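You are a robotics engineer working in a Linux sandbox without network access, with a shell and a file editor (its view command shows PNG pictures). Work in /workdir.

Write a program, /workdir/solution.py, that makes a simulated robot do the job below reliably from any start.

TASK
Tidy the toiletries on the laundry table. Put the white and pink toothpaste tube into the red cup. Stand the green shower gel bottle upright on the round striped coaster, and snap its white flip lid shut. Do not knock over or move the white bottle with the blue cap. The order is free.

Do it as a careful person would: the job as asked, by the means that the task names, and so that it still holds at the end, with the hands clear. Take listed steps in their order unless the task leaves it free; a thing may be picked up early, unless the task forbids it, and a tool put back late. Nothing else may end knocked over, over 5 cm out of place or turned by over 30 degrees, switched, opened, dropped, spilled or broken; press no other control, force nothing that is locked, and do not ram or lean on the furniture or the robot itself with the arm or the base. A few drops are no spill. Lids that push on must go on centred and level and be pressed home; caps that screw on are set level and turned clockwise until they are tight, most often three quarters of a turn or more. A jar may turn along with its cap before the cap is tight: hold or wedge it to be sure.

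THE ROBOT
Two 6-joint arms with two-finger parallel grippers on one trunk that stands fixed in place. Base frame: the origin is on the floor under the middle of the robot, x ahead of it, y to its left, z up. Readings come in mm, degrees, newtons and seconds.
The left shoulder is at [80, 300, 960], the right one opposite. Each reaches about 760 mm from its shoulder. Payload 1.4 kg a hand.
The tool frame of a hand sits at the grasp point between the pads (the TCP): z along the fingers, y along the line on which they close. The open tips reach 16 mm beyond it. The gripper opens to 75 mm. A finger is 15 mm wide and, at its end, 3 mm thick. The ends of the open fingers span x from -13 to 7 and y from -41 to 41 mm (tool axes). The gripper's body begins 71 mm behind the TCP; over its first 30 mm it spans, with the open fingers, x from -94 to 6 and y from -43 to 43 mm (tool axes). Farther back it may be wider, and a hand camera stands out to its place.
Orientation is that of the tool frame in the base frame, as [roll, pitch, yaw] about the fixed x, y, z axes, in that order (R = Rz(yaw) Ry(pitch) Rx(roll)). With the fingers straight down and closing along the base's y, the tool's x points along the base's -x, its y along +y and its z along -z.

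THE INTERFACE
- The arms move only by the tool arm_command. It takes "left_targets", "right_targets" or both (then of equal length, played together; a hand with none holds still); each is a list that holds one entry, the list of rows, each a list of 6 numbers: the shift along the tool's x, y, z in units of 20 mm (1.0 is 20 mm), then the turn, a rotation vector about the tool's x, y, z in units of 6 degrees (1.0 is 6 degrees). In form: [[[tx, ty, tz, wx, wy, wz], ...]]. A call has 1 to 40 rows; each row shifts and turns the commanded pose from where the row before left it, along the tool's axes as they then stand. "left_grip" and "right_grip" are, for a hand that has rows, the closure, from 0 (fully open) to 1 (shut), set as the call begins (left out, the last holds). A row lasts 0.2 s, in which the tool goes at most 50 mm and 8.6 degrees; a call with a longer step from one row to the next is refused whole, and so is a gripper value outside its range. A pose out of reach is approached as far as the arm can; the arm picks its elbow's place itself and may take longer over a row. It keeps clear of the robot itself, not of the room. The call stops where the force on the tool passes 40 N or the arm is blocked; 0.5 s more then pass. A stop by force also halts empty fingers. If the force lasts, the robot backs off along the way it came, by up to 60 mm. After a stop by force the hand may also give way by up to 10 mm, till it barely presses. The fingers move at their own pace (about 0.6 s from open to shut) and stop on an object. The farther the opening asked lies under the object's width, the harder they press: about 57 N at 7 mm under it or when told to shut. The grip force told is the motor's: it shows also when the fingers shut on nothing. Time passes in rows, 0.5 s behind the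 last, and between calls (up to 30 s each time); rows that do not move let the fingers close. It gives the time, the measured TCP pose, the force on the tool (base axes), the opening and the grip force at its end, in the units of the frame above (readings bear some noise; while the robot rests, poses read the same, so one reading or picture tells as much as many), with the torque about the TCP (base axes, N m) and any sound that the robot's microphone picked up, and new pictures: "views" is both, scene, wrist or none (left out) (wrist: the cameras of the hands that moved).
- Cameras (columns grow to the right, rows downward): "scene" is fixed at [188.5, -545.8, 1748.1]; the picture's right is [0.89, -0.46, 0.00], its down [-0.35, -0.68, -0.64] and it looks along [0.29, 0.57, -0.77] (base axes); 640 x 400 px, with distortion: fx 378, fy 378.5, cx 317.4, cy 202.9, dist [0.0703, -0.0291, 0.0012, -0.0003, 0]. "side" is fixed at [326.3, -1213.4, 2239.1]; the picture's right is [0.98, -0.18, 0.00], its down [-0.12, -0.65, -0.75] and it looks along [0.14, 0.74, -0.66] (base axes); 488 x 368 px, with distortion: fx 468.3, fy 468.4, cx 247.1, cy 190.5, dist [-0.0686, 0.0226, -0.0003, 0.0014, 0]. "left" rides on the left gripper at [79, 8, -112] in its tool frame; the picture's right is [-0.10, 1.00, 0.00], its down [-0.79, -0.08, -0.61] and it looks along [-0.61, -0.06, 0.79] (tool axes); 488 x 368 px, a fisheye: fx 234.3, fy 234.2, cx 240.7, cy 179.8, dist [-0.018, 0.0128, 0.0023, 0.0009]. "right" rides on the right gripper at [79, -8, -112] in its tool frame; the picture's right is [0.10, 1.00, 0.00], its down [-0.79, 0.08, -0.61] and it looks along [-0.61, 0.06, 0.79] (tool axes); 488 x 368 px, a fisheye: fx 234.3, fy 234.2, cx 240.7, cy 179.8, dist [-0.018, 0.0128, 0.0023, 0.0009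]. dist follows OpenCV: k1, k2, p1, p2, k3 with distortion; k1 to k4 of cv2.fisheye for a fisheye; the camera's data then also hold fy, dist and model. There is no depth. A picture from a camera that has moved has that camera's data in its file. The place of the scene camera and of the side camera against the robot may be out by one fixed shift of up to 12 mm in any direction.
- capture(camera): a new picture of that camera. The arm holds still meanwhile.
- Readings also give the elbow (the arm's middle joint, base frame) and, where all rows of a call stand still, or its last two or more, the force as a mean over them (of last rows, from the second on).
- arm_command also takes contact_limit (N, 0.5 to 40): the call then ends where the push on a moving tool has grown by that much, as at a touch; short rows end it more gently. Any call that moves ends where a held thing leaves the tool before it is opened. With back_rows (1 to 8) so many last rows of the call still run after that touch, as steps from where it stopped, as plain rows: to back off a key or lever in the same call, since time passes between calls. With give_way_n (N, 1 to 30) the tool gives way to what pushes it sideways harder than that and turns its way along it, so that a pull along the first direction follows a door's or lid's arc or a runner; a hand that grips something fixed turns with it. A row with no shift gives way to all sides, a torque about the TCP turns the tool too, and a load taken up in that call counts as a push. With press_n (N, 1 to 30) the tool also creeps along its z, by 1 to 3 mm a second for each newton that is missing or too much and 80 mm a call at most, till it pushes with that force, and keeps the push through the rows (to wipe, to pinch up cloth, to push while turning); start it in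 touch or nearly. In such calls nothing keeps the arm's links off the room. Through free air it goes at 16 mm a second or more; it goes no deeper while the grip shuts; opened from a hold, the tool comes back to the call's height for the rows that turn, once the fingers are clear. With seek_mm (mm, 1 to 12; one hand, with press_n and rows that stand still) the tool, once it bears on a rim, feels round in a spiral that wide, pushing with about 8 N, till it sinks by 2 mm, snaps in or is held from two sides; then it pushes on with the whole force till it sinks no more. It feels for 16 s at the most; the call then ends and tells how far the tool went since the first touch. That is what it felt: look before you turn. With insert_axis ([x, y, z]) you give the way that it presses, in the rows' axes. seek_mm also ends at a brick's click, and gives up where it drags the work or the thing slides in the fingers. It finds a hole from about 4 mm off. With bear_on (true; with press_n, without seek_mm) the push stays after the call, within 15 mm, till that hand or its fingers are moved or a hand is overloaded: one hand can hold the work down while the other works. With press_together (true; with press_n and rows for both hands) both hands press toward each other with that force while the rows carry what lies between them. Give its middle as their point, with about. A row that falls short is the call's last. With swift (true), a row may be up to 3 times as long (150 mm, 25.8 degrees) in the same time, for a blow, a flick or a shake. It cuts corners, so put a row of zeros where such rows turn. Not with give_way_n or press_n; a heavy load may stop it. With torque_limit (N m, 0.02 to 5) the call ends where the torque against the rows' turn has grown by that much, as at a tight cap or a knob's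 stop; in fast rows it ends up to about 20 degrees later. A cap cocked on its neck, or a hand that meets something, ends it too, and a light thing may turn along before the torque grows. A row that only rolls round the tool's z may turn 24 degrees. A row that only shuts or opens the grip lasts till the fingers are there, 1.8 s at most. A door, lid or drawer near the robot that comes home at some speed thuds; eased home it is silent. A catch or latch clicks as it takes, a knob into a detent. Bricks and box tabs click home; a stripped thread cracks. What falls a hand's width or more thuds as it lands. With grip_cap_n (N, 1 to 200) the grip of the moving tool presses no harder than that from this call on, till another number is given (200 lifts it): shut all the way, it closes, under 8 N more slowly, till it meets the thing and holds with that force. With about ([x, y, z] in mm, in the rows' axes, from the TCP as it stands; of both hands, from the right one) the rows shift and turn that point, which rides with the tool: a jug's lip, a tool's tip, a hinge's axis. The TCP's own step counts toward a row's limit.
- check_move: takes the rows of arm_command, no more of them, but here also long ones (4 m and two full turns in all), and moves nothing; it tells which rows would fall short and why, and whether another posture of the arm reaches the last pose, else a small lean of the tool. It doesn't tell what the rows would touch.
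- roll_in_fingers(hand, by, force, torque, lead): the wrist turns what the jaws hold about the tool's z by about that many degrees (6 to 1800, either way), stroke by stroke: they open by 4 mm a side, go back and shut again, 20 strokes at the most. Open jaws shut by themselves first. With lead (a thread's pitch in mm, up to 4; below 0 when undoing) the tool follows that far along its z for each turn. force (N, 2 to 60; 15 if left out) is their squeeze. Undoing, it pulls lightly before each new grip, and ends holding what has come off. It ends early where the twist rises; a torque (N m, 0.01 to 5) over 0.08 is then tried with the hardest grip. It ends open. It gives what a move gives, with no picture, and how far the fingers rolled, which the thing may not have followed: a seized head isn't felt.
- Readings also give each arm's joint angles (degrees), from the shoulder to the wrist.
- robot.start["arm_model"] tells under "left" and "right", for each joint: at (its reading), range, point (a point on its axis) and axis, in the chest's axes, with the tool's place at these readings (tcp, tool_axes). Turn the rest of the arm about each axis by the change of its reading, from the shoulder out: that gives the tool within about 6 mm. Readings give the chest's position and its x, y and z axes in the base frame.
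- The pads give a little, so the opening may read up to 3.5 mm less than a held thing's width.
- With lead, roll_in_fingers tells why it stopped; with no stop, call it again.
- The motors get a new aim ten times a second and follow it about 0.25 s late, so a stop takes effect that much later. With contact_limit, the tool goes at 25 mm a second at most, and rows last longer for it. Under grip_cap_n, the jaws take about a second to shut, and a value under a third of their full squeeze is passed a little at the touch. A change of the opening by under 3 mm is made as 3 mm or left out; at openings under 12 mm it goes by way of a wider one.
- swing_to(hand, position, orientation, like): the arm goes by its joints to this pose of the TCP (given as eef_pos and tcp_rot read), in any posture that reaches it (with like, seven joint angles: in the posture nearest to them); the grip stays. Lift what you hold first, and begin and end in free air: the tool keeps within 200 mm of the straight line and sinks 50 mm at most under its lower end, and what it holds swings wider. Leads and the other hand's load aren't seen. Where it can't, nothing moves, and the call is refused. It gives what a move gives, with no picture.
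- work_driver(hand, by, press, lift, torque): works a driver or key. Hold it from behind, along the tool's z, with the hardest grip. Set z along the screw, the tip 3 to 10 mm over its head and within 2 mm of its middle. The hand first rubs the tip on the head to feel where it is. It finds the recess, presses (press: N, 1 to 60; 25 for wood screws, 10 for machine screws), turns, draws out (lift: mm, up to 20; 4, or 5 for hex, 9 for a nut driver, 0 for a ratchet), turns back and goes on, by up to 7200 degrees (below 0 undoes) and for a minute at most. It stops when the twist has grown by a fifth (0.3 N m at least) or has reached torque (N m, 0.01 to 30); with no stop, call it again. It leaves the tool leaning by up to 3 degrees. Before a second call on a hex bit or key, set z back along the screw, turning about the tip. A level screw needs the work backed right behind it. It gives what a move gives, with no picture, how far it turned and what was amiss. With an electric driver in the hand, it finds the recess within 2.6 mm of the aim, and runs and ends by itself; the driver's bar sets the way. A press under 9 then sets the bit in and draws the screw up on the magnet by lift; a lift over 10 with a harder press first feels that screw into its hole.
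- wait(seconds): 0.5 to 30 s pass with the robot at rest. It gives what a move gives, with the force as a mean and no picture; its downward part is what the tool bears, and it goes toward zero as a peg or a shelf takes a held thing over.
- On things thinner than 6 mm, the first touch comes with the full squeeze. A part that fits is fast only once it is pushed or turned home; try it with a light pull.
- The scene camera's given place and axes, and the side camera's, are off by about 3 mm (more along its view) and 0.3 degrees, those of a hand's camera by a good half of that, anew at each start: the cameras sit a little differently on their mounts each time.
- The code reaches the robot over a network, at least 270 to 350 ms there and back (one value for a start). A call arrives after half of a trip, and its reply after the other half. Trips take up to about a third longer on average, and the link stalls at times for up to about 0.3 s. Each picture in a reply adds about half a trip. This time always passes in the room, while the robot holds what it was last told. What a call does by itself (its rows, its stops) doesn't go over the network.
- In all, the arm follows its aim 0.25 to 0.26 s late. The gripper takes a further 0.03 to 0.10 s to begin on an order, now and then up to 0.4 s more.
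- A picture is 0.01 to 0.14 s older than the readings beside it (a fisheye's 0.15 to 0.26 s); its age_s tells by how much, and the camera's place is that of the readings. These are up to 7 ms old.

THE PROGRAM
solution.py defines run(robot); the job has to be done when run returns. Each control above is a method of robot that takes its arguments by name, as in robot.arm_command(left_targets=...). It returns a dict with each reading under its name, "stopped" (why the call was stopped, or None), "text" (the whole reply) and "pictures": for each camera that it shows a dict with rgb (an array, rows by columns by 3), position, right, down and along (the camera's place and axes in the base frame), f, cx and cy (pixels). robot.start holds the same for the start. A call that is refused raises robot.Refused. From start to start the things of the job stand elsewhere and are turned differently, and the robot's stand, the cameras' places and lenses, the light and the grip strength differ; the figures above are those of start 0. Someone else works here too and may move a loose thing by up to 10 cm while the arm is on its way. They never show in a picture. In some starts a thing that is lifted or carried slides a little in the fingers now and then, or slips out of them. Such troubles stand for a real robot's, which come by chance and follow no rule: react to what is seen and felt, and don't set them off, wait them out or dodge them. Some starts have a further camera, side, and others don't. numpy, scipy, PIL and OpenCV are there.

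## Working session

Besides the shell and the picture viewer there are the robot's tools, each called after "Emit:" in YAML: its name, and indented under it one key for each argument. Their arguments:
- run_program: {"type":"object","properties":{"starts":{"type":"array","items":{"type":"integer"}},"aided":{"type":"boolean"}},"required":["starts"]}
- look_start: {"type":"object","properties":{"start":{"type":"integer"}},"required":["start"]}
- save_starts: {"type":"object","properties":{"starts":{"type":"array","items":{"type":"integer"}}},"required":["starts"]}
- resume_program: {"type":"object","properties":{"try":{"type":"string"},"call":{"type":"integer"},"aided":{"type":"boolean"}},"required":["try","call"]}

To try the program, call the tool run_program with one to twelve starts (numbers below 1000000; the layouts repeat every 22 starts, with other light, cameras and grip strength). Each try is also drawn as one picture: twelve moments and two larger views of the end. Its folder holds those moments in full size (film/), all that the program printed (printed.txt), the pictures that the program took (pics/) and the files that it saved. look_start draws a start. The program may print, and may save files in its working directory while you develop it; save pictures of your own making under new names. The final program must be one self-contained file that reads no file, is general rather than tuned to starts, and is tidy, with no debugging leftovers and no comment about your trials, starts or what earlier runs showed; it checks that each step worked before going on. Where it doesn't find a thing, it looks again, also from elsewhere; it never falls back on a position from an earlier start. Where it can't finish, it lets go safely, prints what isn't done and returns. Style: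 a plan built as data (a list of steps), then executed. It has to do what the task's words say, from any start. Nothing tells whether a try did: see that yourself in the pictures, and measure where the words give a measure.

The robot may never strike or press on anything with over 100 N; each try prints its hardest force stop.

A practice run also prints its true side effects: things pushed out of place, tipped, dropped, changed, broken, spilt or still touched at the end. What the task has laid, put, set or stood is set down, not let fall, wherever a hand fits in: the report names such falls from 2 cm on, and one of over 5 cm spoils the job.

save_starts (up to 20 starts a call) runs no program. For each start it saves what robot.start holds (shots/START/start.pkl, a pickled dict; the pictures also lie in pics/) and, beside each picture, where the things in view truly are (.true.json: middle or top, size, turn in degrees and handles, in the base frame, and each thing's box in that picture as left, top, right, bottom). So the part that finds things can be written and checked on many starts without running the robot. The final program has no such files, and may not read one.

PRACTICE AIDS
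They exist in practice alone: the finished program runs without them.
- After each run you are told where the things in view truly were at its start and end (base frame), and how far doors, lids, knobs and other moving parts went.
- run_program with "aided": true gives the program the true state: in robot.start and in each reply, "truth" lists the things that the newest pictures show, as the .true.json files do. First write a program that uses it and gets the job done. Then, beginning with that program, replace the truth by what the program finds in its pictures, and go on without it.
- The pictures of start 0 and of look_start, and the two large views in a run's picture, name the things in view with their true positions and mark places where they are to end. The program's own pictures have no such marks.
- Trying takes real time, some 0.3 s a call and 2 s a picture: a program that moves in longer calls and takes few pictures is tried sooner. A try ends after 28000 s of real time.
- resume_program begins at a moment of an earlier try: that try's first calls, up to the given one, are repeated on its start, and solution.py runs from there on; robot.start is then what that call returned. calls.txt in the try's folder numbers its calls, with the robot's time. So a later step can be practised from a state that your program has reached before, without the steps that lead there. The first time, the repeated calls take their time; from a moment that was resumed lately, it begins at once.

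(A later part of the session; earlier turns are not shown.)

View /workdir/viz/m0.png

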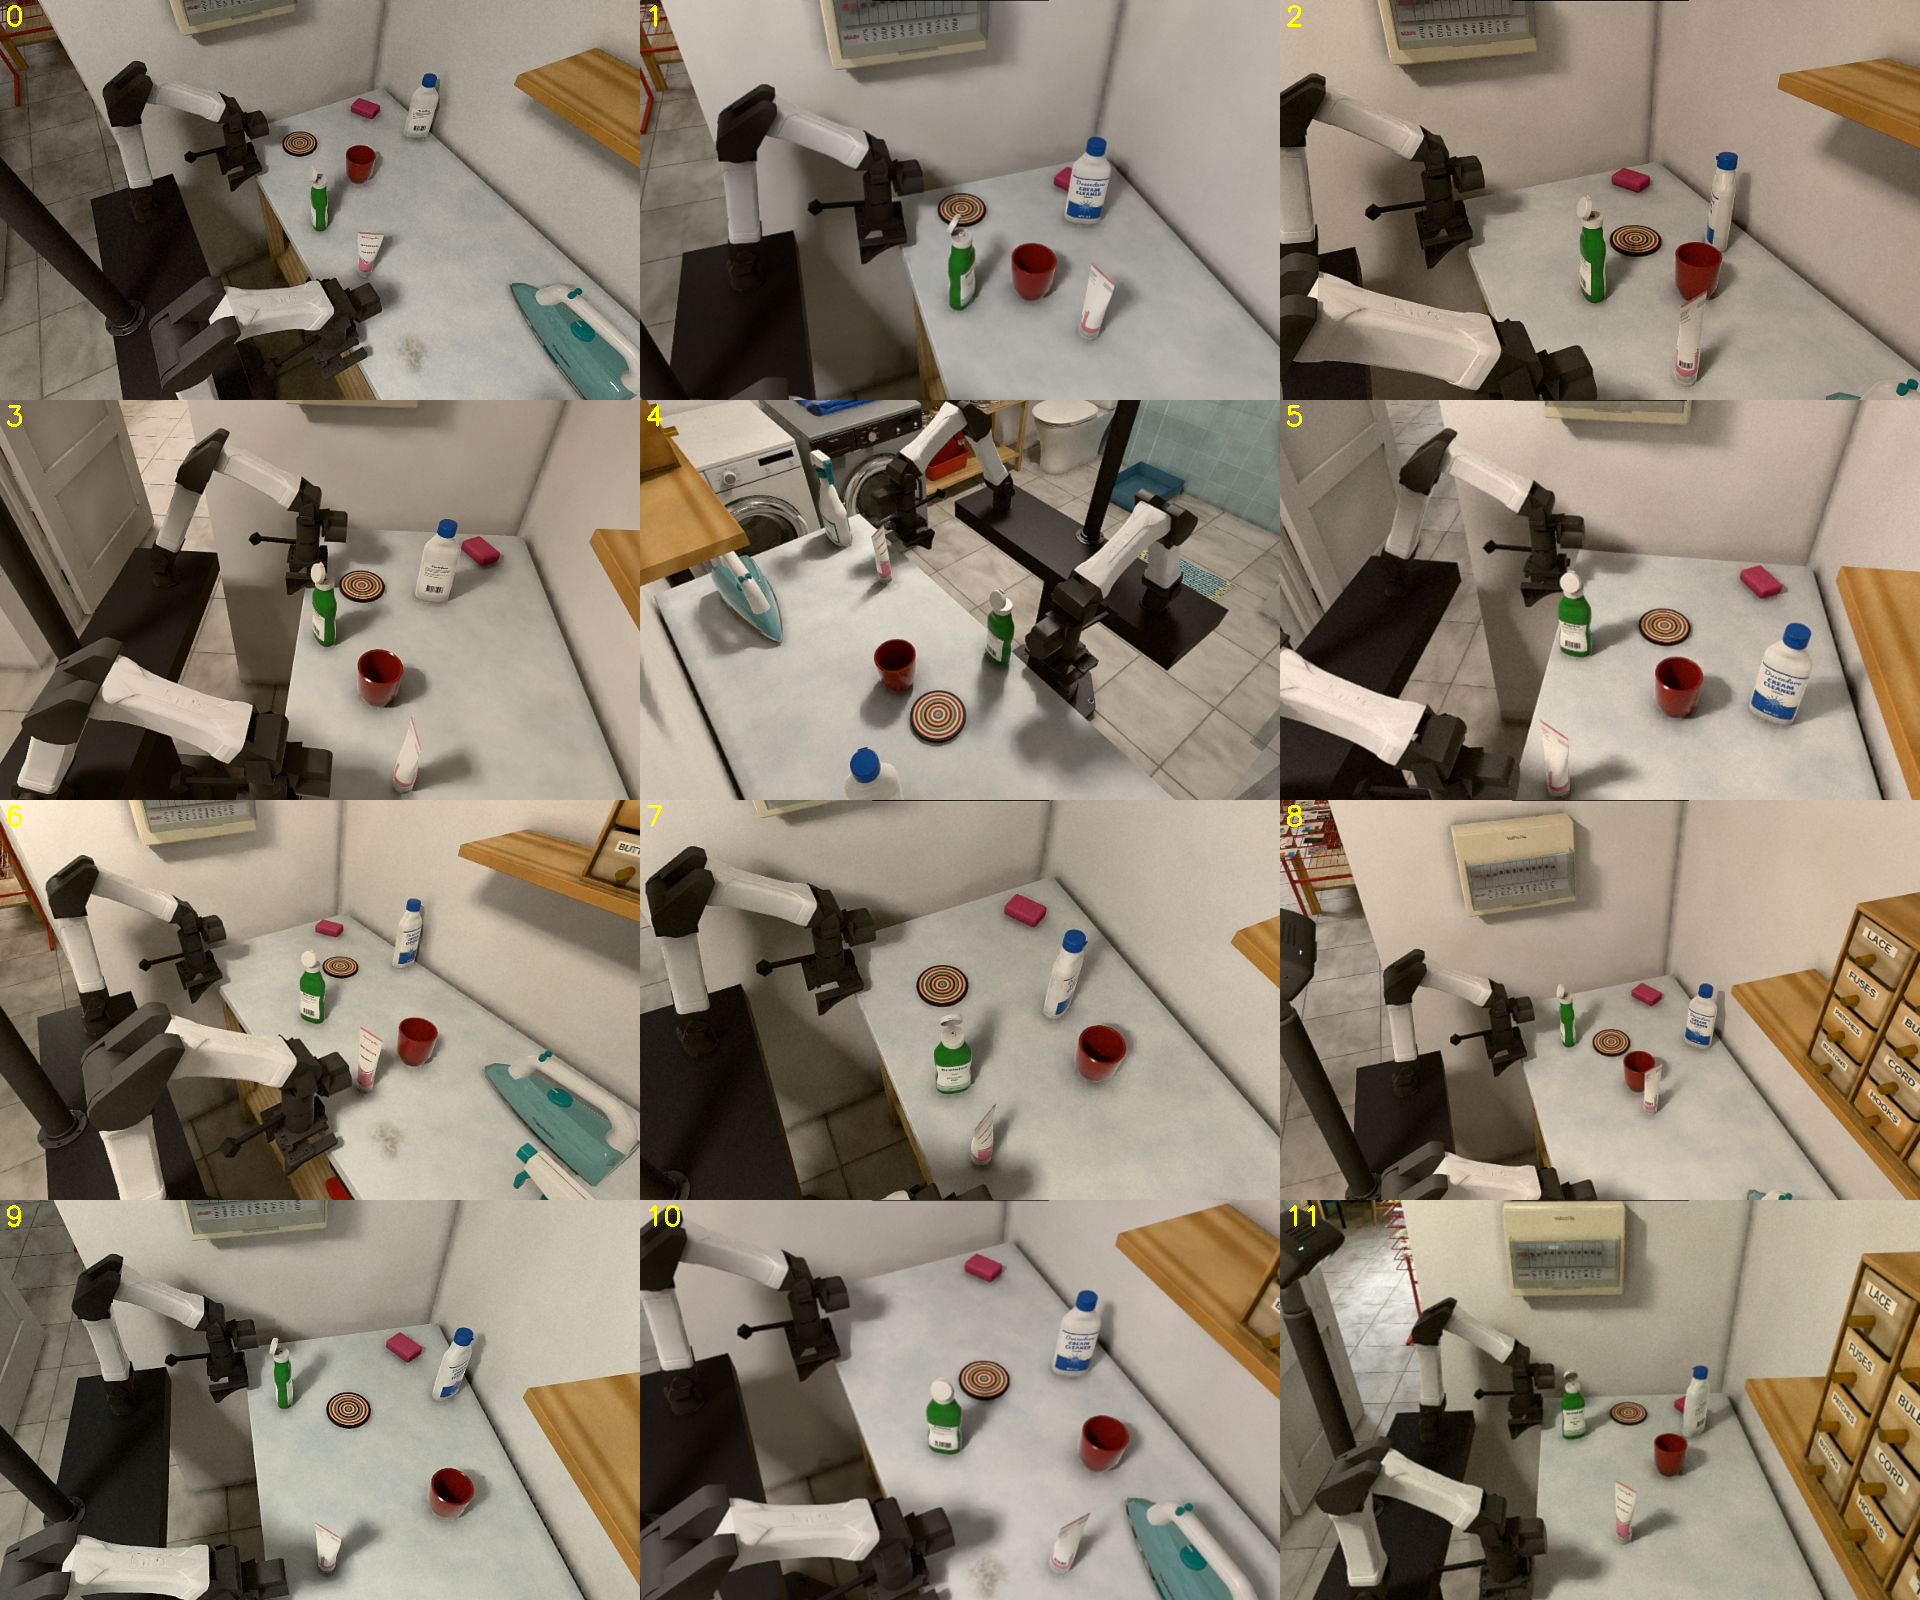

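View /workdir/viz/m1.png

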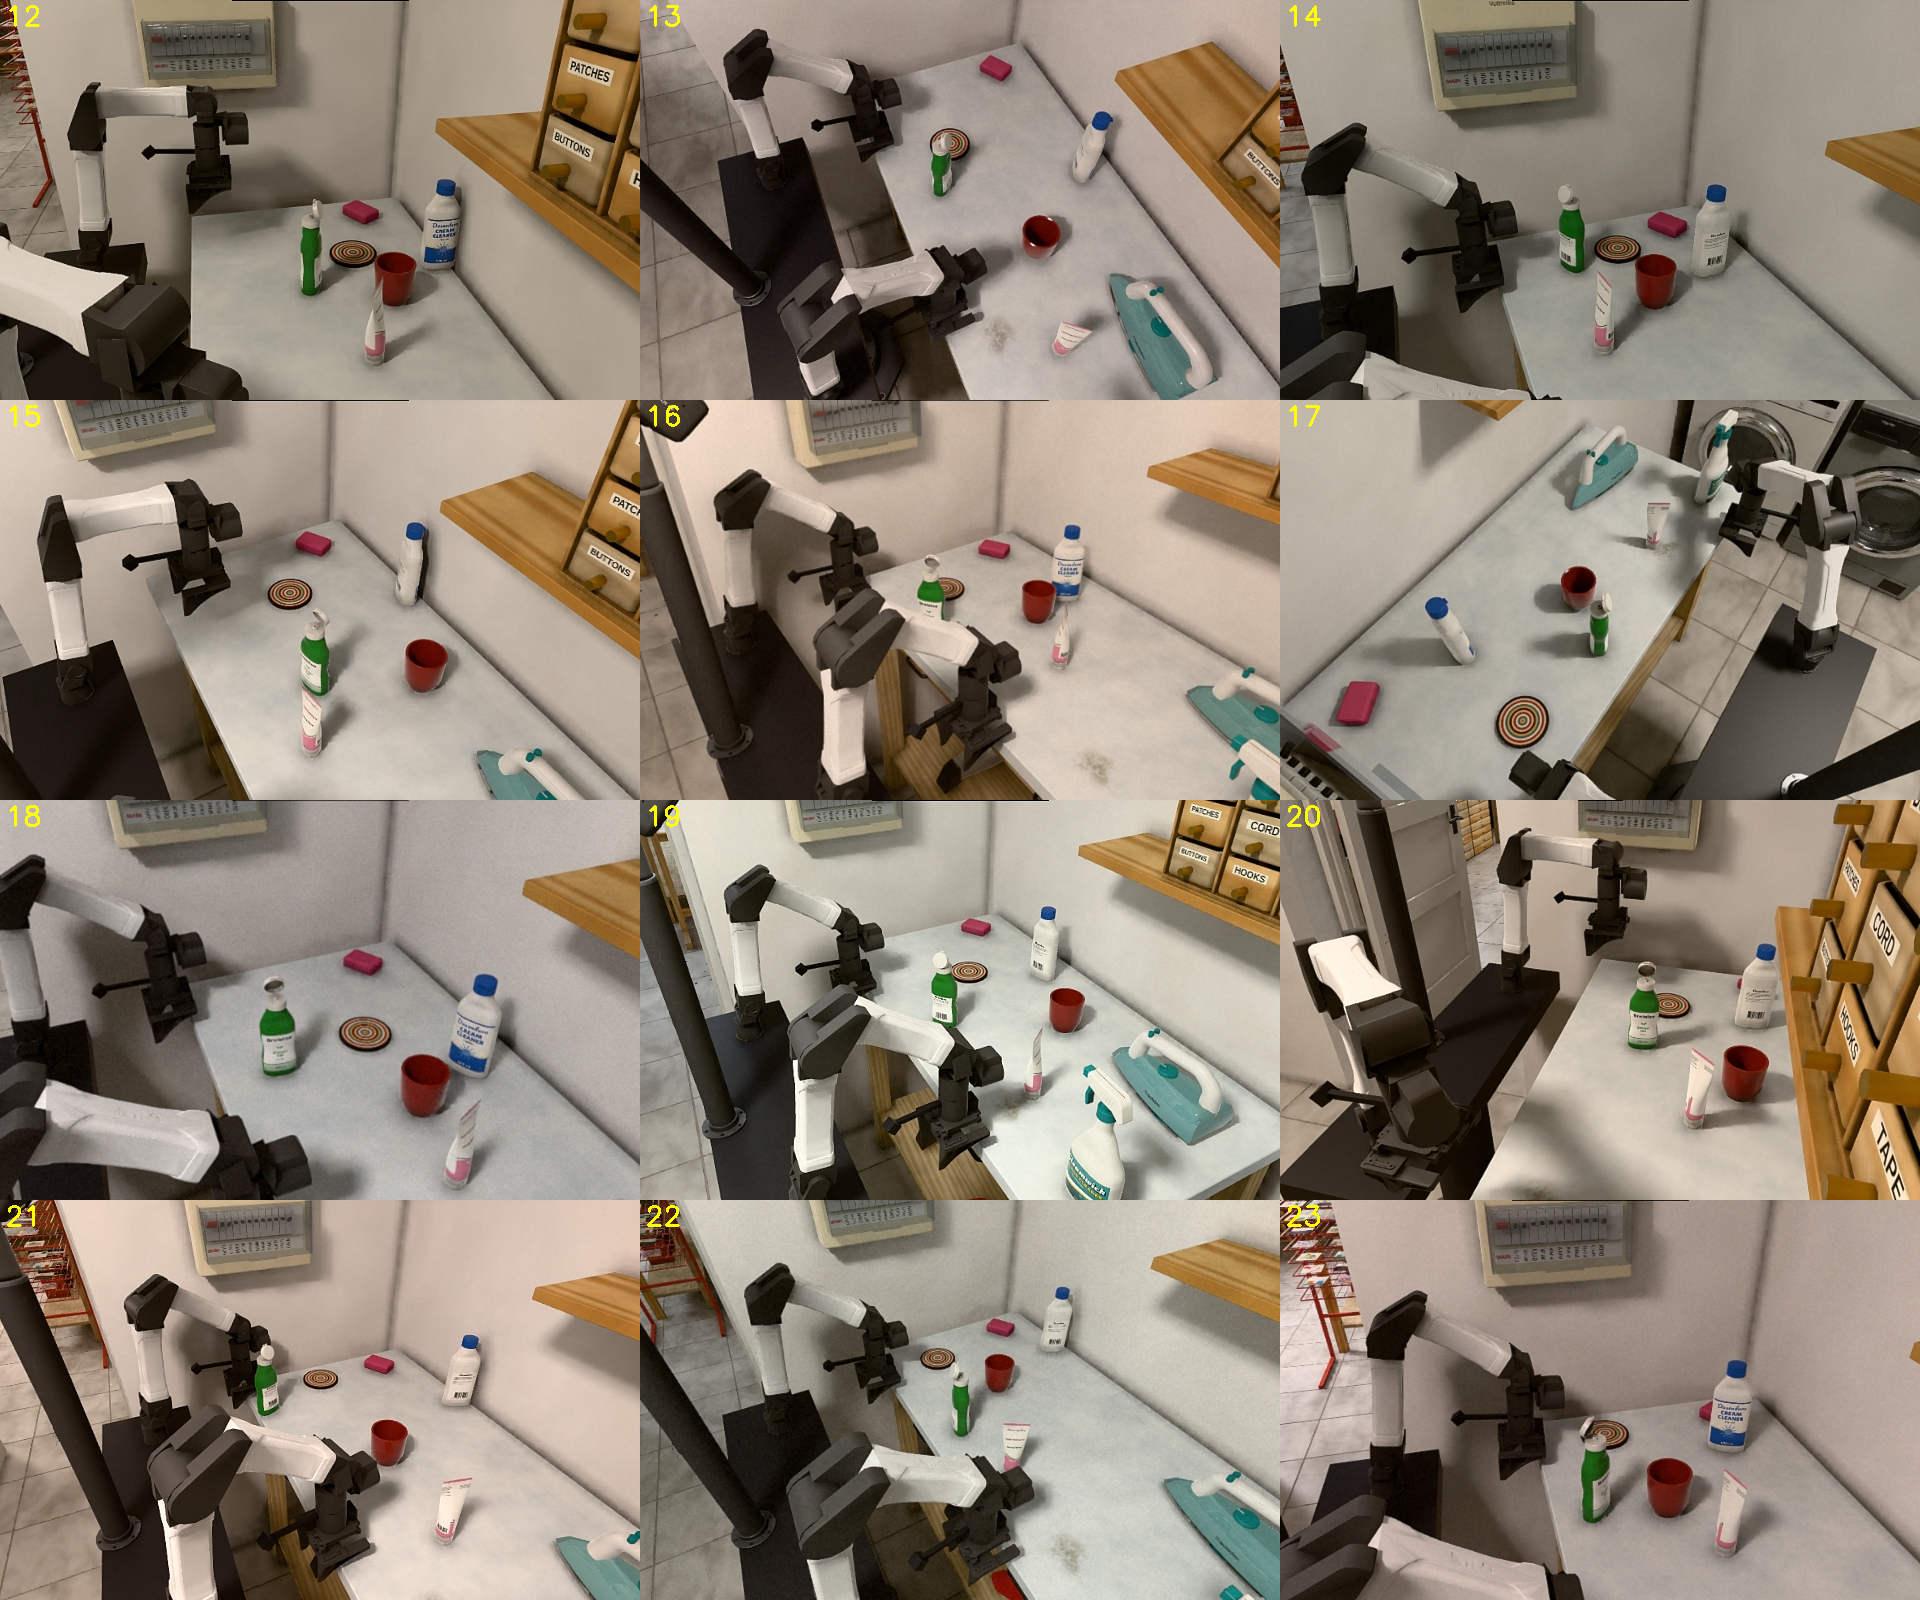

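```bash
cd /workdir; cat > cam.py <<'E'
import numpy as np, cv2, pickle, json, glob
def load(s): return pickle.load(open(f'shots/{s}/start.pkl','rb'))
def truth(s):
    T={}
    for f in glob.glob(f'shots/{s}/pics/*.true.json'):
        for t in json.load(open(f))['things']: T[t['name']]=t
    return T
def proj(p,P):
    P=np.asarray(P,float); R=np.array([p['right'],p['down'],p['along']])
    c=(P-np.asarray(p['position']))@R.T
    k=p['dist']
    if p['model']=='fisheye':
        r=np.hypot(c[...,0],c[...,1])+1e-9; th=np.arctan2(r,c[...,2]); t2=th*th
        d=th*(1+t2*(k[0]+t2*(k[1]+t2*(k[2]+t2*k[3]))))/r
        x,y=c[...,0]*d,c[...,1]*d
    else:
        a,b=c[...,0]/c[...,2],c[...,1]/c[...,2]; r2=a*a+b*b; g=1+r2*(k[0]+r2*(k[1]+r2*k[4]))
        x=a*g+2*k[2]*a*b+k[3]*(r2+2*a*a); y=b*g+k[2]*(r2+2*b*b)+2*k[3]*a*b
    return np.stack([p['f']*x+p['cx'],p['fy']*y+p['cy']],-1)
def crop(im,c,h,w=None,k=4,gam=1.0):
    w=w or h
    M=np.array([[k,0,-k*(c[0]-w)],[0,k,-k*(c[1]-h)]],float)
    o=cv2.warpAffine(im,M,(int(2*w*k),int(2*h*k)),flags=cv2.INTER_CUBIC)
    if gam!=1: o=(255*(o/255.)**gam).astype(np.uint8)
    return o
E
python3 -c "
from cam import *
from scipy.spatial.transform import Rotation as Rot
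ims=[]
for s in [1,12,20,7]:
    d=load(s);p=d['pictures']['scene'];im=p['rgb'][:,:,::-1].copy()
    t=np.array(d['left_eef_pos']);R=Rot.from_euler('xyz',d['left_tcp_rot'],degrees=True).as_matrix()
    c=proj(p,t+[0,0,130]);o=crop(im,c,80,80,5,0.5)
    for P,col in [(t,(0,0,255)),(d['pictures']['left']['position'],(0,255,0)),(t+R@[-94,0,-71],(255,0,0)),(t+R@[-43,0,-167],(255,255,0))]:
        u=(proj(p,P)-c+80)*5; cv2.circle(o,tuple(int(a) for a in u),4,col,-1)
    ims.append(o)
cv2.imwrite('viz/a.png',np.vstack([np.hstack(ims[:2]),np.hstack(ims[2:])])[::1,::1])
ims=[]
for s in [2,5,7,12,15,18,20,23]:
    d=load(s);p=d['pictures']['scene'];im=p['rgb'][:,:,::-1].copy();T=truth(s)
    ims.append(np.vstack([crop(im,proj(p,np.array(T[n]['centre'])+[0,0,dz]),56,28,4,0.8) for n,dz in [('shower gel bottle',20),('toothpaste tube',0)]]))
cv2.imwrite('viz/b.png',np.hstack(ims))
"; pip list 2>/dev/null | head -40; which gcc g++ cc
```

```text
which: no gcc in (/usr/local/sbin:/usr/local/bin:/usr/sbin:/usr/bin:/sbin:/bin)
which: no g++ in (/usr/local/sbin:/usr/local/bin:/usr/sbin:/usr/bin:/sbin:/bin)
which: no cc in (/usr/local/sbin:/usr/local/bin:/usr/sbin:/usr/bin:/sbin:/bin)
```

View /workdir/viz/a.png

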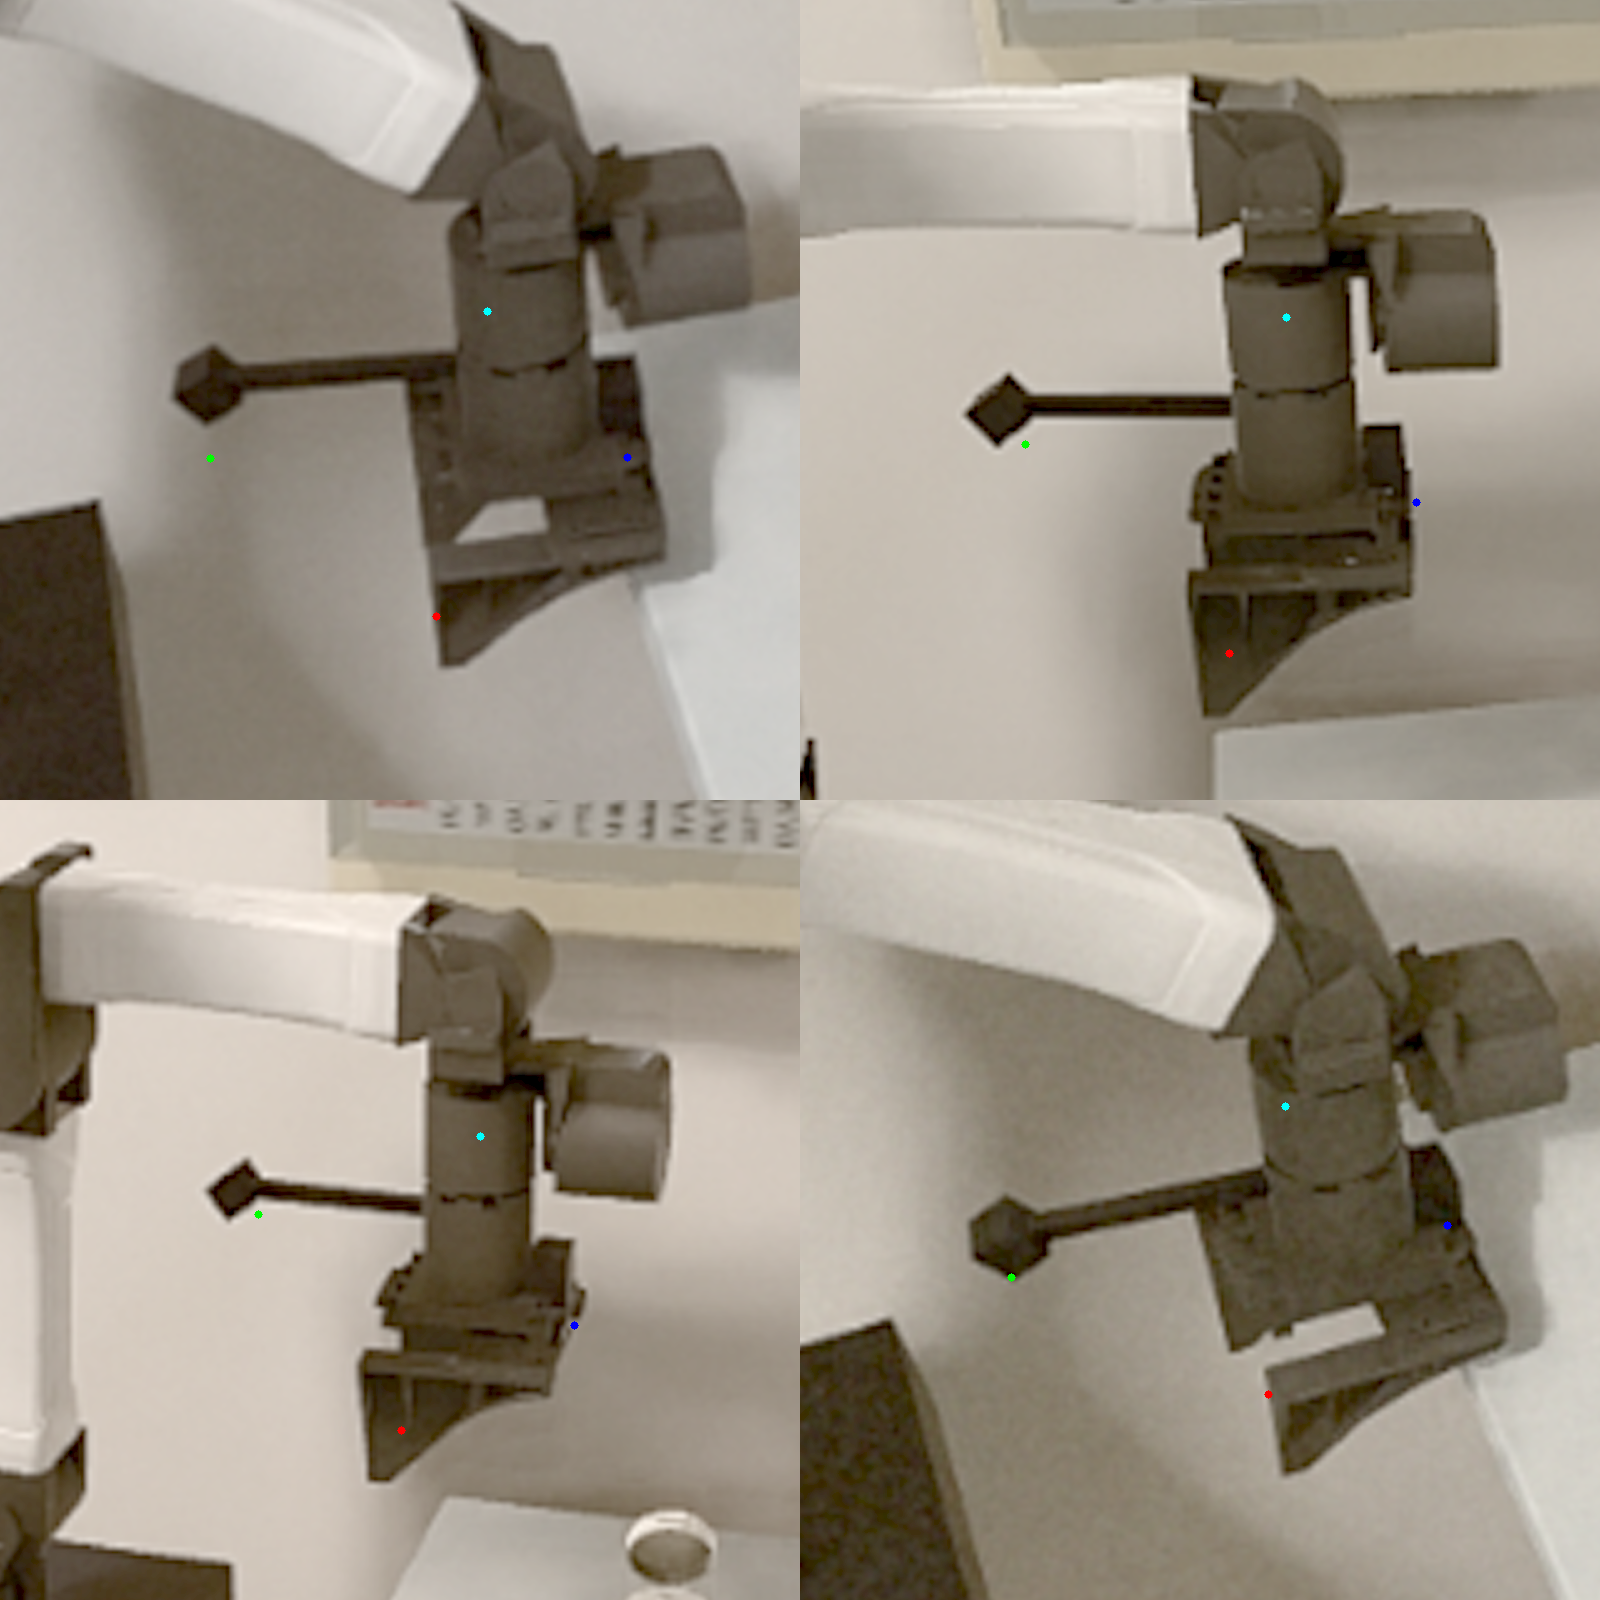

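View /workdir/viz/b.png

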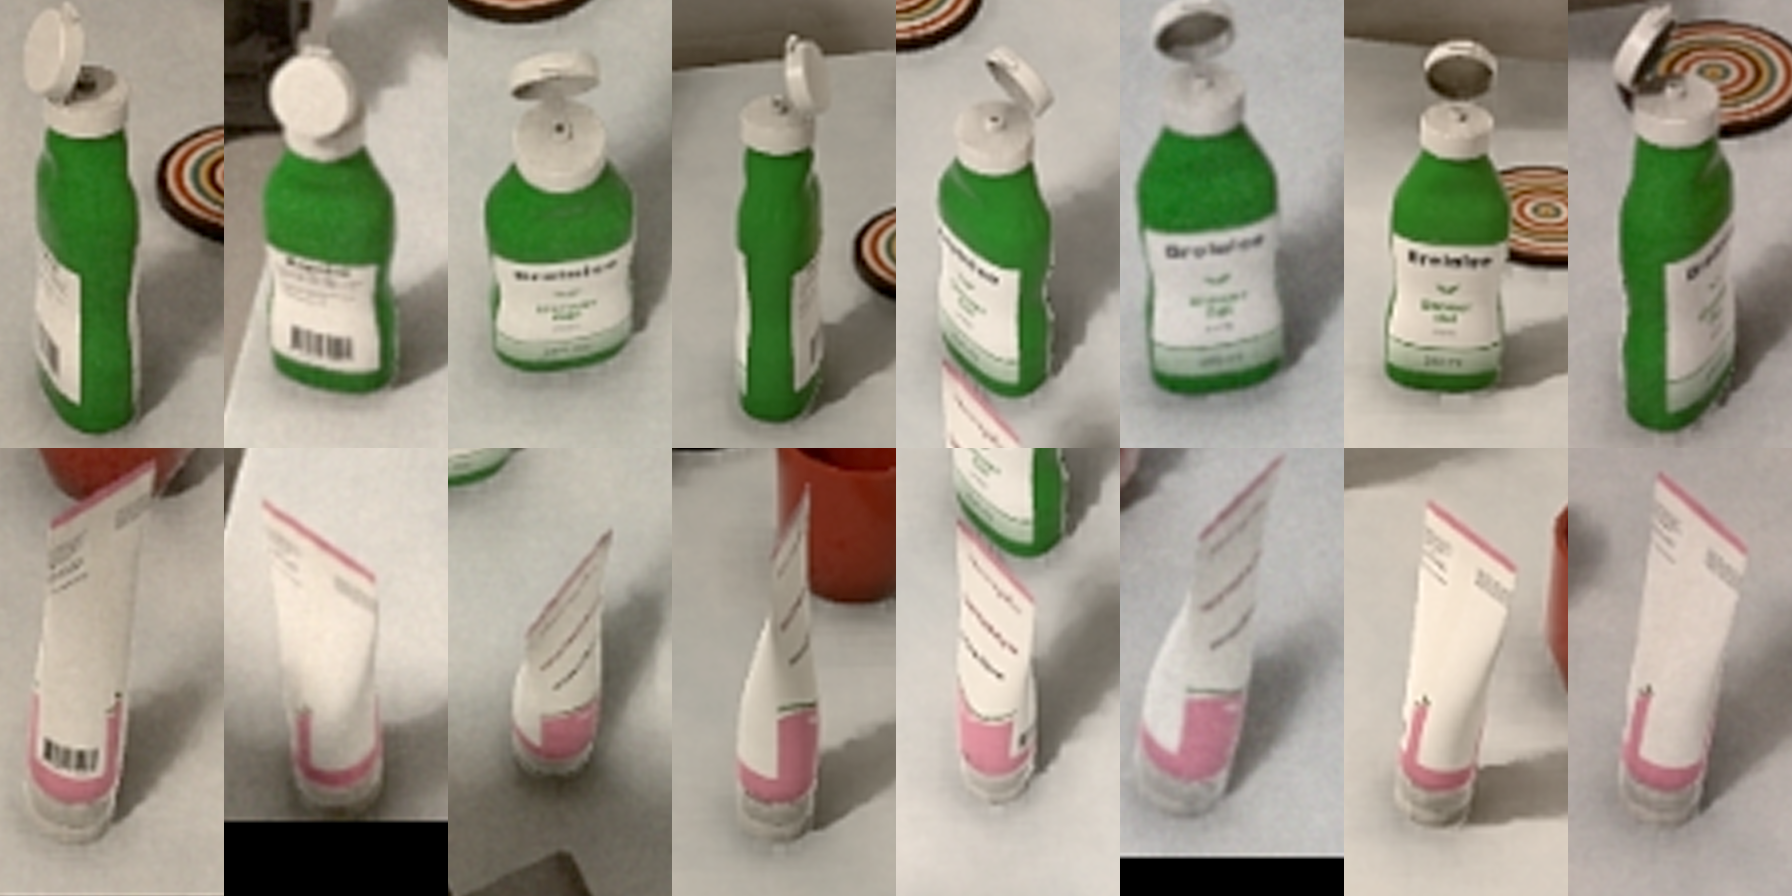

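```bash
cd /workdir; mkdir -p dev; cat > dev/kin.py <<'E'
import numpy as np
from scipy.spatial.transform import Rotation as Rot
UP=np.array([0,0,1.])
BASE={'left':np.array([60.,300,960]),'right':np.array([60.,-300,960])}
L1,L2,L3,KNEE=264.,252.2,74.,13.76
WRIST=np.array([44.,0,166.4])
def frame(az,down,roll=0):
    a,d=np.radians(az),np.radians(down)
    z=np.array([np.cos(a)*np.cos(d),np.sin(a)*np.cos(d),-np.sin(d)]); y=np.array([-np.sin(a),np.cos(a),0])
    return np.column_stack([np.cross(y,z),y,z])@Rot.from_euler('z',roll,degrees=True).as_matrix()
def ik(hand,p,R):
    p=np.asarray(p,float)
    w=p-R@WRIST-BASE[hand]
    a=np.arctan2(w[...,1],w[...,0]); o=np.zeros_like(a)
    er=np.stack([np.cos(a),np.sin(a),o],-1); et=np.stack([-np.sin(a),np.cos(a),o],-1)
    x,z=R[...,0],R[...,2]
    b=np.arcsin(np.clip((z*et).sum(-1),-1,1))
    s=np.arctan2((z*er).sum(-1),z[...,2]); s=np.where(s<-np.pi/3,s+2*np.pi,s)
    r=(w*er).sum(-1)-20-L3*np.sin(s); h=w[...,2]-L3*np.cos(s); D=np.hypot(r,h)
    q2=np.arctan2(r,h)-np.arccos(np.clip((L1**2+D*D-L2**2)/(2*L1*D),-1,1))
    q3=np.pi-np.arccos(np.clip((L1**2+L2**2-D*D)/(2*L1*L2),-1,1))+np.radians(KNEE)
    x0=er*np.cos(s)[...,None]-UP*np.sin(s)[...,None]
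    c=np.arctan2((x*np.cross(z,x0)).sum(-1),(x*x0).sum(-1))
    return np.degrees(np.stack([a,q2,q3,s-q2-q3,b,c],-1)),L1+L2-D
def ok(hand,p,R,m=3):
    q,sl=ik(hand,p,R)
    return (sl>m)&(abs(q[...,3])<88-m)&(abs(q[...,4])<88-m)&(abs(q[...,5])<118-m)&(q[...,2]<175-m)&(q[...,1]>-88+m)
class Hand:
    def __init__(s,robot,name):
        s.robot,s.name=robot,name; s.take(robot.start); s.cp,s.cR=s.p.copy(),s.R.copy()
    def take(s,r):
        s.r=r; s.p=np.array(r[s.name+'_eef_pos']); s.R=Rot.from_euler('xyz',r[s.name+'_tcp_rot'],degrees=True).as_matrix()
    def rows(s,way,step=30,turn=7):
        rows=[]
        for p,R in way:
            p=np.asarray(p,float)
            w=Rot.from_matrix(s.cR.T@R).as_rotvec(); d=p-s.cp
            n=max(1,int(np.ceil(max(np.linalg.norm(d)/step,np.degrees(np.linalg.norm(w))/turn))))
            for i in range(n):
                rows.append(list(s.cR.T@d/n/20)+list(np.degrees(w)/n/6))
                s.cR=s.cR@Rot.from_rotvec(w/n).as_matrix()
            s.cp=p
        return [[float(v) for v in r] for r in rows]
    def go(s,way,step=30,turn=7,grip=None,hold=0,tag='',**kw):
        rows=s.rows(way,step,turn)+[[0.]*6]*hold
        if grip is not None: kw[s.name+'_grip']=grip
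        while rows:
            k=dict(kw)
            if len(rows)>40: k.pop('views',None)
            r=s.robot.arm_command(**{s.name+'_targets':[rows[:40]]},**k); rows=rows[40:]
            s.take(r)
            if r['stopped']: break
        e=np.degrees(Rot.from_matrix(s.R@s.cR.T).as_rotvec())
        print(tag,s.name,'t',r['t'],'p',s.p,'err',(s.p-s.cp).round(1),e.round(1),'F',r[s.name+'_wrist_force'],'op',r[s.name+'_opening'],r[s.name+'_grasp_force'],'stop',r['stopped'])
        return r
E
cat > dev/e1.py <<'E'
def run(robot):
    import os; print(os.getcwd(), os.listdir('.'))
    T={t['name']:t for t in robot.start['truth']} if isinstance(robot.start['truth'],list) else robot.start['truth']
    print(robot.start['truth'])
    L,Rr=Hand(robot,'left'),Hand(robot,'right')
    b=np.array(T['shower gel bottle']['centre']); t=np.array(T['toothpaste tube']['centre'])
    for H,c,other in ((L,b,0),(Rr,t,0)):
        H.go([(H.p+[-30,0,170],H.R)])
        d=c-BASE[H.name]; az=np.degrees(np.arctan2(d[1],d[0]))
        for da,down,back,z in [(0,70,120,1060),(0,45,120,1020),(0,45,60,1000),(0,20,100,1040),(0,0,100,1040),(25,45,100,1010),(-25,45,100,1010),(-50,50,100,1010),(0,60,120,1120)]:
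            a=az+da; p=np.array([c[0]-back*np.cos(np.radians(a)),c[1]-back*np.sin(np.radians(a)),z]); R=frame(a,down)
            print(ik(H.name,p,R),ok(H.name,p,R))
            if not ok(H.name,p,R): continue
            r=H.go([(p,R)],hold=2,views='wrist')
            print(r[H.name+'_joint angles'])
        print(r['text']); print(r.keys())
        H.go([(BASE[H.name]+[220,0,120],frame(0,70))],views='scene')
E
cat dev/kin.py dev/e1.py > solution.py; python3 -c "
from cam import *
import sys; sys.path.insert(0,'dev')
from kin import *
for s in [0,12,17]:
  d=load(s)
  for h in ['left','right']:
    print(ik(h,d[h+'_eef_pos'],Rot.from_euler('xyz',d[h+'_tcp_rot'],degrees=True).as_matrix())[0].round(1),d[h+'_joint angles'])
print([s for s in range(40) if 'side' not in load(s)['pictures']])
"
```

```text
[ 1.000e-01  7.800e+00  1.183e+02  5.340e+01 -4.000e-01  2.000e-01] [-0.2, 7.8, 0.0, 118.3, 53.4, 89.6, -0.2]
[  0.4   8.  118.4  53.6  -0.4  -0.2] [0.3, 8.0, 0.0, 118.3, 53.6, 90.4, -0.3]
[-0.   4.8 87.4 87.5  0.5  0.2] [0.0, 4.8, 0.0, 87.4, 87.5, 90.5, -0.2]
[-36.3   1.4  90.7  87.6  -0.5 -35.9] [-36.2, 1.3, 0.0, 90.8, 87.6, 90.6, -35.9]
[ -0.3   7.8 118.2  54.1   0.5   0.2] [0.2, 7.8, 0.0, 118.2, 54.1, 90.5, -0.2]
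[-42.1  27.4  91.7  60.3  -0.7 -42. ] [-42.1, 27.3, 0.0, 91.8, 60.2, 90.7, -42.1]
[]
```

Emit:
run_program:
  starts: [0]
  aided: true

```text
start 0: the program ran to its end; ended at 54 s after 22 calls; force stops 0; side effects: none; picture: runs/003_start0/film.png
truly, at the start (base frame, mm): toothpaste tube middle [511.0, -172.0, 982.0], turned -32.0 degrees; glazed cup middle [665.0, 116.0, 945.0], turned 91.0 degrees; shower gel bottle middle [479.0, 14.0, 988.0], turned 72.0 degrees; beaded coaster middle [568.0, 329.0, 904.0], turned 100.0 degrees; shower gel bottle flip lid middle [464.0, 19.0, 1097.0], turned to 70.0 degrees (shut 0.0, open 150.0); cream cleaner middle [938.0, 197.0, 1003.0], turned 153.0 degrees; laundry table right drawer middle [566.0, -373.0, 798.0], slid to 0.0 (shut 0.0, open 270.0); laundry table left drawer middle [566.0, 132.0, 798.0], slid to 0.0 (shut 0.0, open 270.0); spray bottle middle [500.0, -640.0, 1035.0], turned -90.0 degrees
truly, at the end (base frame, mm): toothpaste tube middle [511.0, -172.0, 982.0], turned -32.0 degrees; glazed cup middle [665.0, 116.0, 945.0], turned 91.0 degrees; shower gel bottle middle [479.0, 14.0, 988.0], turned 72.0 degrees; beaded coaster middle [568.0, 329.0, 904.0], turned 100.0 degrees; shower gel bottle flip lid middle [464.0, 19.0, 1097.0], turned to 70.0 degrees (shut 0.0, open 150.0); cream cleaner middle [938.0, 197.0, 1003.0], turned 153.0 degrees; spray bottle trigger middle [500.0, -603.0, 1125.0], turned to -0.0 degrees (shut 0.0, open 20.0); fuse box cover middle [480.0, 434.0, 1357.0], turned to -0.0 degrees (shut 0.0, open 100.0); laundry table right drawer middle [566.0, -373.0, 798.0], slid to 0.0 (shut 0.0, open 270.0); spray bottle middle [500.0, -640.0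, 1035.0], turned -90.0 degrees; laundry table left drawer middle [566.0, 132.0, 798.0], slid to 0.0 (shut 0.0, open 270.0)
truly, parts that move: shower gel bottle flip lid turns from 0 (shut) to 150 (open) degrees: 70 at the start, 70 to 70 on the way, 70 at the end; laundry table right drawer slides from 0 (shut) to 270 (open) mm: 0 at the start, 0 to 0 on the way, 0 at the end; laundry table left drawer slides from 0 (shut) to 270 (open) mm: 0 at the start, 0 to 0 on the way, 0 at the end; fuse box cover turns from 0 (shut) to 100 (open) degrees: -0 at the start, -0 to -0 on the way, -0 at the end; spray bottle trigger turns from 0 (shut) to 20 (open) degrees: -0 at the start, -0 to -0 on the way, -0 at the end; fuse box main breaker turns from -28 (shut) to 28 (open) degrees: 28 at the start, 28 to 28 on the way, 28 at the end; fuse box lights breaker turns from -28 (shut) to 28 (open) degrees: 28 at the start, 28 to 28 on the way, 28 at the end; fuse box sockets breaker turns from -28 (shut) to 28 (open) degrees: 28 at the start, 28 to 28 on the way, 28 at the end
43.8 p [ 437.1 -236.5  989.9] err [  1.7   0.9 -20.1] [ 0.1 -0.2 -0.3] F [-3.7, 1.9, -2.2] op 75.1 0.1 stop None
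[1.3, -1.2, 0.0, 111.2, 32.0, 63.3, -29.9]
(array([ 30.58112605,  -1.58262383, 106.8110994 ,  37.21149305,
       -26.87355955,  30.44751344]), np.float64(160.93516170884482)) True
 right t 46.8 p [ 415.1 -157.2  990. ] err [  2.8  -1.1 -20. ] [ 0.3 -0.3  0.5] F [-2.4, -3.2, -1.9] op 75.1 0.1 stop None
[29.9, -1.3, 0.0, 111.4, 31.7, 116.0, 29.5]
(array([ 36.21465597,  20.09198635,  77.05521028,  67.1101182 ,
       -37.25977763,  65.03306212]), np.float64(76.71982818741827)) True
 right t 49.0 p [ 431.1 -116.6  992. ] err [  2.9  -0.7 -18. ] [ 0.2 -0.3  0.1] F [-3.4, -3.9, -1.8] op 75.1 0.0 stop None
[35.8, 19.8, 0.0, 81.7, 62.1, 127.1, 64.4]
(array([ 1.58446709e+01,  6.37442722e+00,  6.69321009e+01,  7.66934719e+01,
       -1.59027734e-15,  3.97569335e-15]), np.float64(54.5511169667476)) True
 right t 51.9 p [ 398.1 -204.  1098. ] err [  2.5   0.8 -22. ] [-0.2 -0.  -0.2] F [-3.4, 0.8, -3.4] op 75.1 0.1 stop None
[16.0, 4.4, 0.0, 74.7, 70.9, 90.4, 0.2]
t: 51.9
left_eef_pos: [285.0, 301.5, 1060.8]
left_tcp_rot: [179.9, 20.3, 180.0]
left_wrist_force: [1.0, -0.7, 0.0]
left_mean force: [0.18, -0.62, 0.04]
left_wrist_torque: [0.02, -0.06, 0.01]
left_opening: 75.1
left_grasp_force: 0.1
left_joint angles: [-0.4, -16.1, 0.0, 99.5, 76.3, 89.9, -0.4]
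left_elbow: [7.0, 299.9, 1214.1]
right_eef_pos: [398.1, -204.0, 1098.0]
right_tcp_rot: [-179.8, 30.0, -164.3]
right_wrist_force: [-3.4, 0.8, -3.4]
right_mean force: [-2.48, -0.12, -4.29]
right_wrist_torque: [-0.02, -0.04, -0.02]
right_opening: 75.1
right_grasp_force: 0.1
right_joint angles: [16.0, 4.4, 0.0, 74.7, 70.9, 90.4, 0.2]
right_elbow: [98.8, -289.0, 1223.0]
right joints allow a turn about the tool's z of: [120.0, -120.0]
chest position: [0.3, 0.0, 959.9]
chest axes: [[1.0, 0.0, 0.0], [0.0, 1.0, 0.0], [0.0, 0.0, 1.0]]
dict_keys(['stopped', 'text', 't', 'left_eef_pos', 'left_tcp_rot', 'left_wrist_force', 'left_mean force', 'left_wrist_torque', 'left_opening', 'left_grasp_force', 'left_joint angles', 'left_elbow', 'right_eef_pos', 'right_tcp_rot', 'right_wrist_force', 'right_mean force', 'right_wrist_torque', 'right_opening', 'right_grasp_force', 'right_joint angles', 'right_elbow', "right joints allow a turn about the tool's z of", 'chest position', 'chest axes', 'truth', 'pictures'])
 right t 54.1 p [ 285.9 -301.3 1059.9] err [  5.9  -1.3 -20.1] [-0.2 -0.7 -0.3] F [2.1, 0.9, 2.2] op 75.1 0.1 stop None
```

```bash
cd /workdir; ls runs/ runs/003_start0 runs/003_start0/pics | head -90; cut -c1-220 runs/003_start0/printed.txt | grep -v '^(array' | grep -v '^  ' | head -42; head -5 runs/003_start0/calls.txt | cut -c1-200
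```

```text
runs/:
003_start0

runs/003_start0:
calls.txt
film
film.png
pics
printed.txt
solution.py

runs/003_start0/pics:
000_left.json
000_left.png
000_right.json
000_right.png
000_scene.json
000_scene.png
000_side.json
000_side.png
002_left.json
002_left.png
003_left.json
003_left.png
005_left.json
005_left.png
006_left.json
006_left.png
007_left.json
007_left.png
009_left.json
009_left.png
010_left.json
010_left.png
012_left.json
012_left.png
013_left.json
013_left.png
015_scene.json
015_scene.png
017_right.json
017_right.png
018_right.json
018_right.png
020_right.json
020_right.png
021_right.json
021_right.png
022_right.json
022_right.png
024_right.json
024_right.png
025_right.json
025_right.png
027_right.json
027_right.png
028_right.json
028_right.png
030_scene.json
030_scene.png
/workdir/runs/003_start0 ['.link', 'solution.py', 'printed.txt', 'pics']
[{'name': 'toothpaste tube', 'centre': [511.0, -172.0, 982.0], 'size': [56.0, 36.0, 165.0], 'yaw': -32.0, 'tilt': 0, 'foot_top_z': [900.0, 1065.0]}, {'name': 'glazed cup', 'centre': [665.0, 116.0, 945.0], 'size': [87.0, 
 left t 1.9 p [ 281.2  300.1 1031.8] err [  4.1   0.5 -23.3] [0.  0.8 0.1] F [0.1, 0.9, -1.7] op 75.1 0.1 stop None
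 left t 5.0 p [ 379.9   85.2 1041.8] err [  0.    3.5 -18.2] [-0.3  0.1  0.2] F [-3.6, 2.1, -2.4] op 75.1 0.0 stop None
[33.7, 18.1, 0.0, 69.1, 72.6, 89.6, -0.3]
 left t 7.4 p [383.9  82.1 999.7] err [  4.    0.4 -20.3] [0.2 0.2 0.3] F [5.5, -2.9, 2.7] op 75.1 0.1 stop None
[33.9, -4.1, 0.0, 112.8, 26.6, 90.0, -0.1]
 left t 9.5 p [429.9  51.9 980.7] err [  0.5   4.1 -19.3] [0.2 0.1 0.2] F [-4.3, 3.4, -1.2] op 75.1 0.1 stop None
[33.9, 8.2, 0.0, 104.4, 22.5, 89.9, -0.3]
 left t 11.7 p [ 400.8   71.  1019. ] err [  4.4   0.6 -21. ] [0.5 0.4 0.2] F [3.2, -2.9, 1.7] op 75.1 0.1 stop None
[33.9, -13.2, 0.0, 133.7, -9.9, 89.8, -0.3]
 left t 13.7 p [ 400.6   69.2 1025.4] err [  4.2  -1.2 -14.6] [-0.1 -0.4  0. ] F [-1.2, -0.6, 1.7] op 75.1 0.1 stop None
[34.0, -11.1, 0.0, 151.8, -51.0, 89.7, -0.2]
 left t 16.8 p [382.3  32.4 991.5] err [  2.    2.2 -18.5] [-0.5 -0.4 -0.3] F [-2.2, 3.9, -1.1] op 75.1 0.1 stop None
[46.9, 6.0, 0.0, 103.6, 31.2, 115.3, 28.3]
 left t 19.8 p [429.4  99.2 991.9] err [  1.4  -0.8 -18.1] [ 0.1 -0.5  0.2] F [-4.3, 0.7, -2.6] op 75.1 0.0 stop None
[21.3, 6.6, 0.0, 102.7, 32.0, 64.5, -28.9]
 left t 21.9 p [471.  114.  994.3] err [  1.9   0.5 -15.7] [ 0.1 -0.5  0.3] F [-6.3, 0.0, -1.8] op 75.1 0.0 stop None
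[15.8, 28.1, 0.0, 69.4, 64.8, 53.6, -62.6]
 left t 24.9 p [ 384.6   82.6 1096.1] err [  4.7   0.9 -23.9] [ 0.1  0.2 -0.4] F [-0.4, 0.2, -2.1] op 75.1 0.1 stop None
[33.7, 13.6, 0.0, 64.3, 72.2, 89.5, -0.8]
t: 24.9
left_eef_pos: [384.6, 82.6, 1096.1]
left_tcp_rot: [180.0, 29.8, 145.3]
left_wrist_force: [-0.4, 0.2, -2.1]
left_mean force: [-0.1, 0.91, -2.48]
left_wrist_torque: [-0.04, -0.03, -0.06]
left_opening: 75.1
left_grasp_force: 0.1
left_joint angles: [33.7, 13.6, 0.0, 64.3, 72.2, 89.5, -0.8]
left_elbow: [127.9, 254.1, 1217.0]
right_eef_pos: [305.9, -299.6, 884.2]
right_tcp_rot: [-179.6, 0.1, -179.4]
right_wrist_force: [0.3, 0.3, 0.9]
right_mean force: [-0.12, 0.02, -0.28]
right_wrist_torque: [0.0, 0.0, -0.01]
right_opening: 75.1
right_grasp_force: 0.1
right_joint angles: [0.4, 8.0, 0.0, 118.3, 53.6, 90.4, -0.3]
right_elbow: [116.8, -300.2, 1220.9]
left joints allow a turn about the tool's z of: [120.0, -120.0]
chest position: [0.3, 0.0, 959.9]
1 1.9 s arm_command
2 5.0 s arm_command
3 7.4 s arm_command
4 9.5 s arm_command
5 11.7 s arm_command
```

```bash
cd /workdir; cat >> cam.py <<'E'
def pic(f):
    p=json.load(open(f[:-4]+'.json')); p['rgb']=cv2.imread(f)[:,:,::-1].copy()
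    for k in ('position','right','down','along','dist'): p[k]=np.array(p[k],float)
    return p
def sheet(ims,n,out,scale=1):
    h=max(i.shape[0] for i in ims); w=max(i.shape[1] for i in ims)
    ims=[cv2.copyMakeBorder(i,0,h-i.shape[0],0,w-i.shape[1],0) for i in ims]
    while len(ims)%n: ims.append(np.zeros_like(ims[0]))
    o=np.vstack([np.hstack(ims[i:i+n]) for i in range(0,len(ims),n)])
    if scale!=1: o=cv2.resize(o,None,fx=scale,fy=scale,interpolation=cv2.INTER_AREA)
    cv2.imwrite(out,o)
E
python3 -c "
from cam import *
fs=sorted(glob.glob('runs/003_start0/pics/*_left.png'))[1:]+sorted(glob.glob('runs/003_start0/pics/*_right.png'))[1:]
fs=[f for i,f in enumerate(fs) if i not in (5,8,14,17,6,15)]
ims=[]
for f in fs:
    p=pic(f); im=p['rgb'][:,:,::-1].copy()
    for P in [(479,14,900),(479,14,1075),(511,-172,900),(511,-172,1065),(665,116,989),(568,329,908),(938,197,1105)]:
        u=proj(p,P); cv2.circle(im,(int(u[0]),int(u[1])),2,(0,255,255),-1)
    im=im[::-1,::-1].copy(); cv2.putText(im,f[-13:-4],(5,20),0,0.6,(0,255,255),1); ims.append(im)
sheet(ims,4,'viz/a.png')
"
```

```text
(no output)
```

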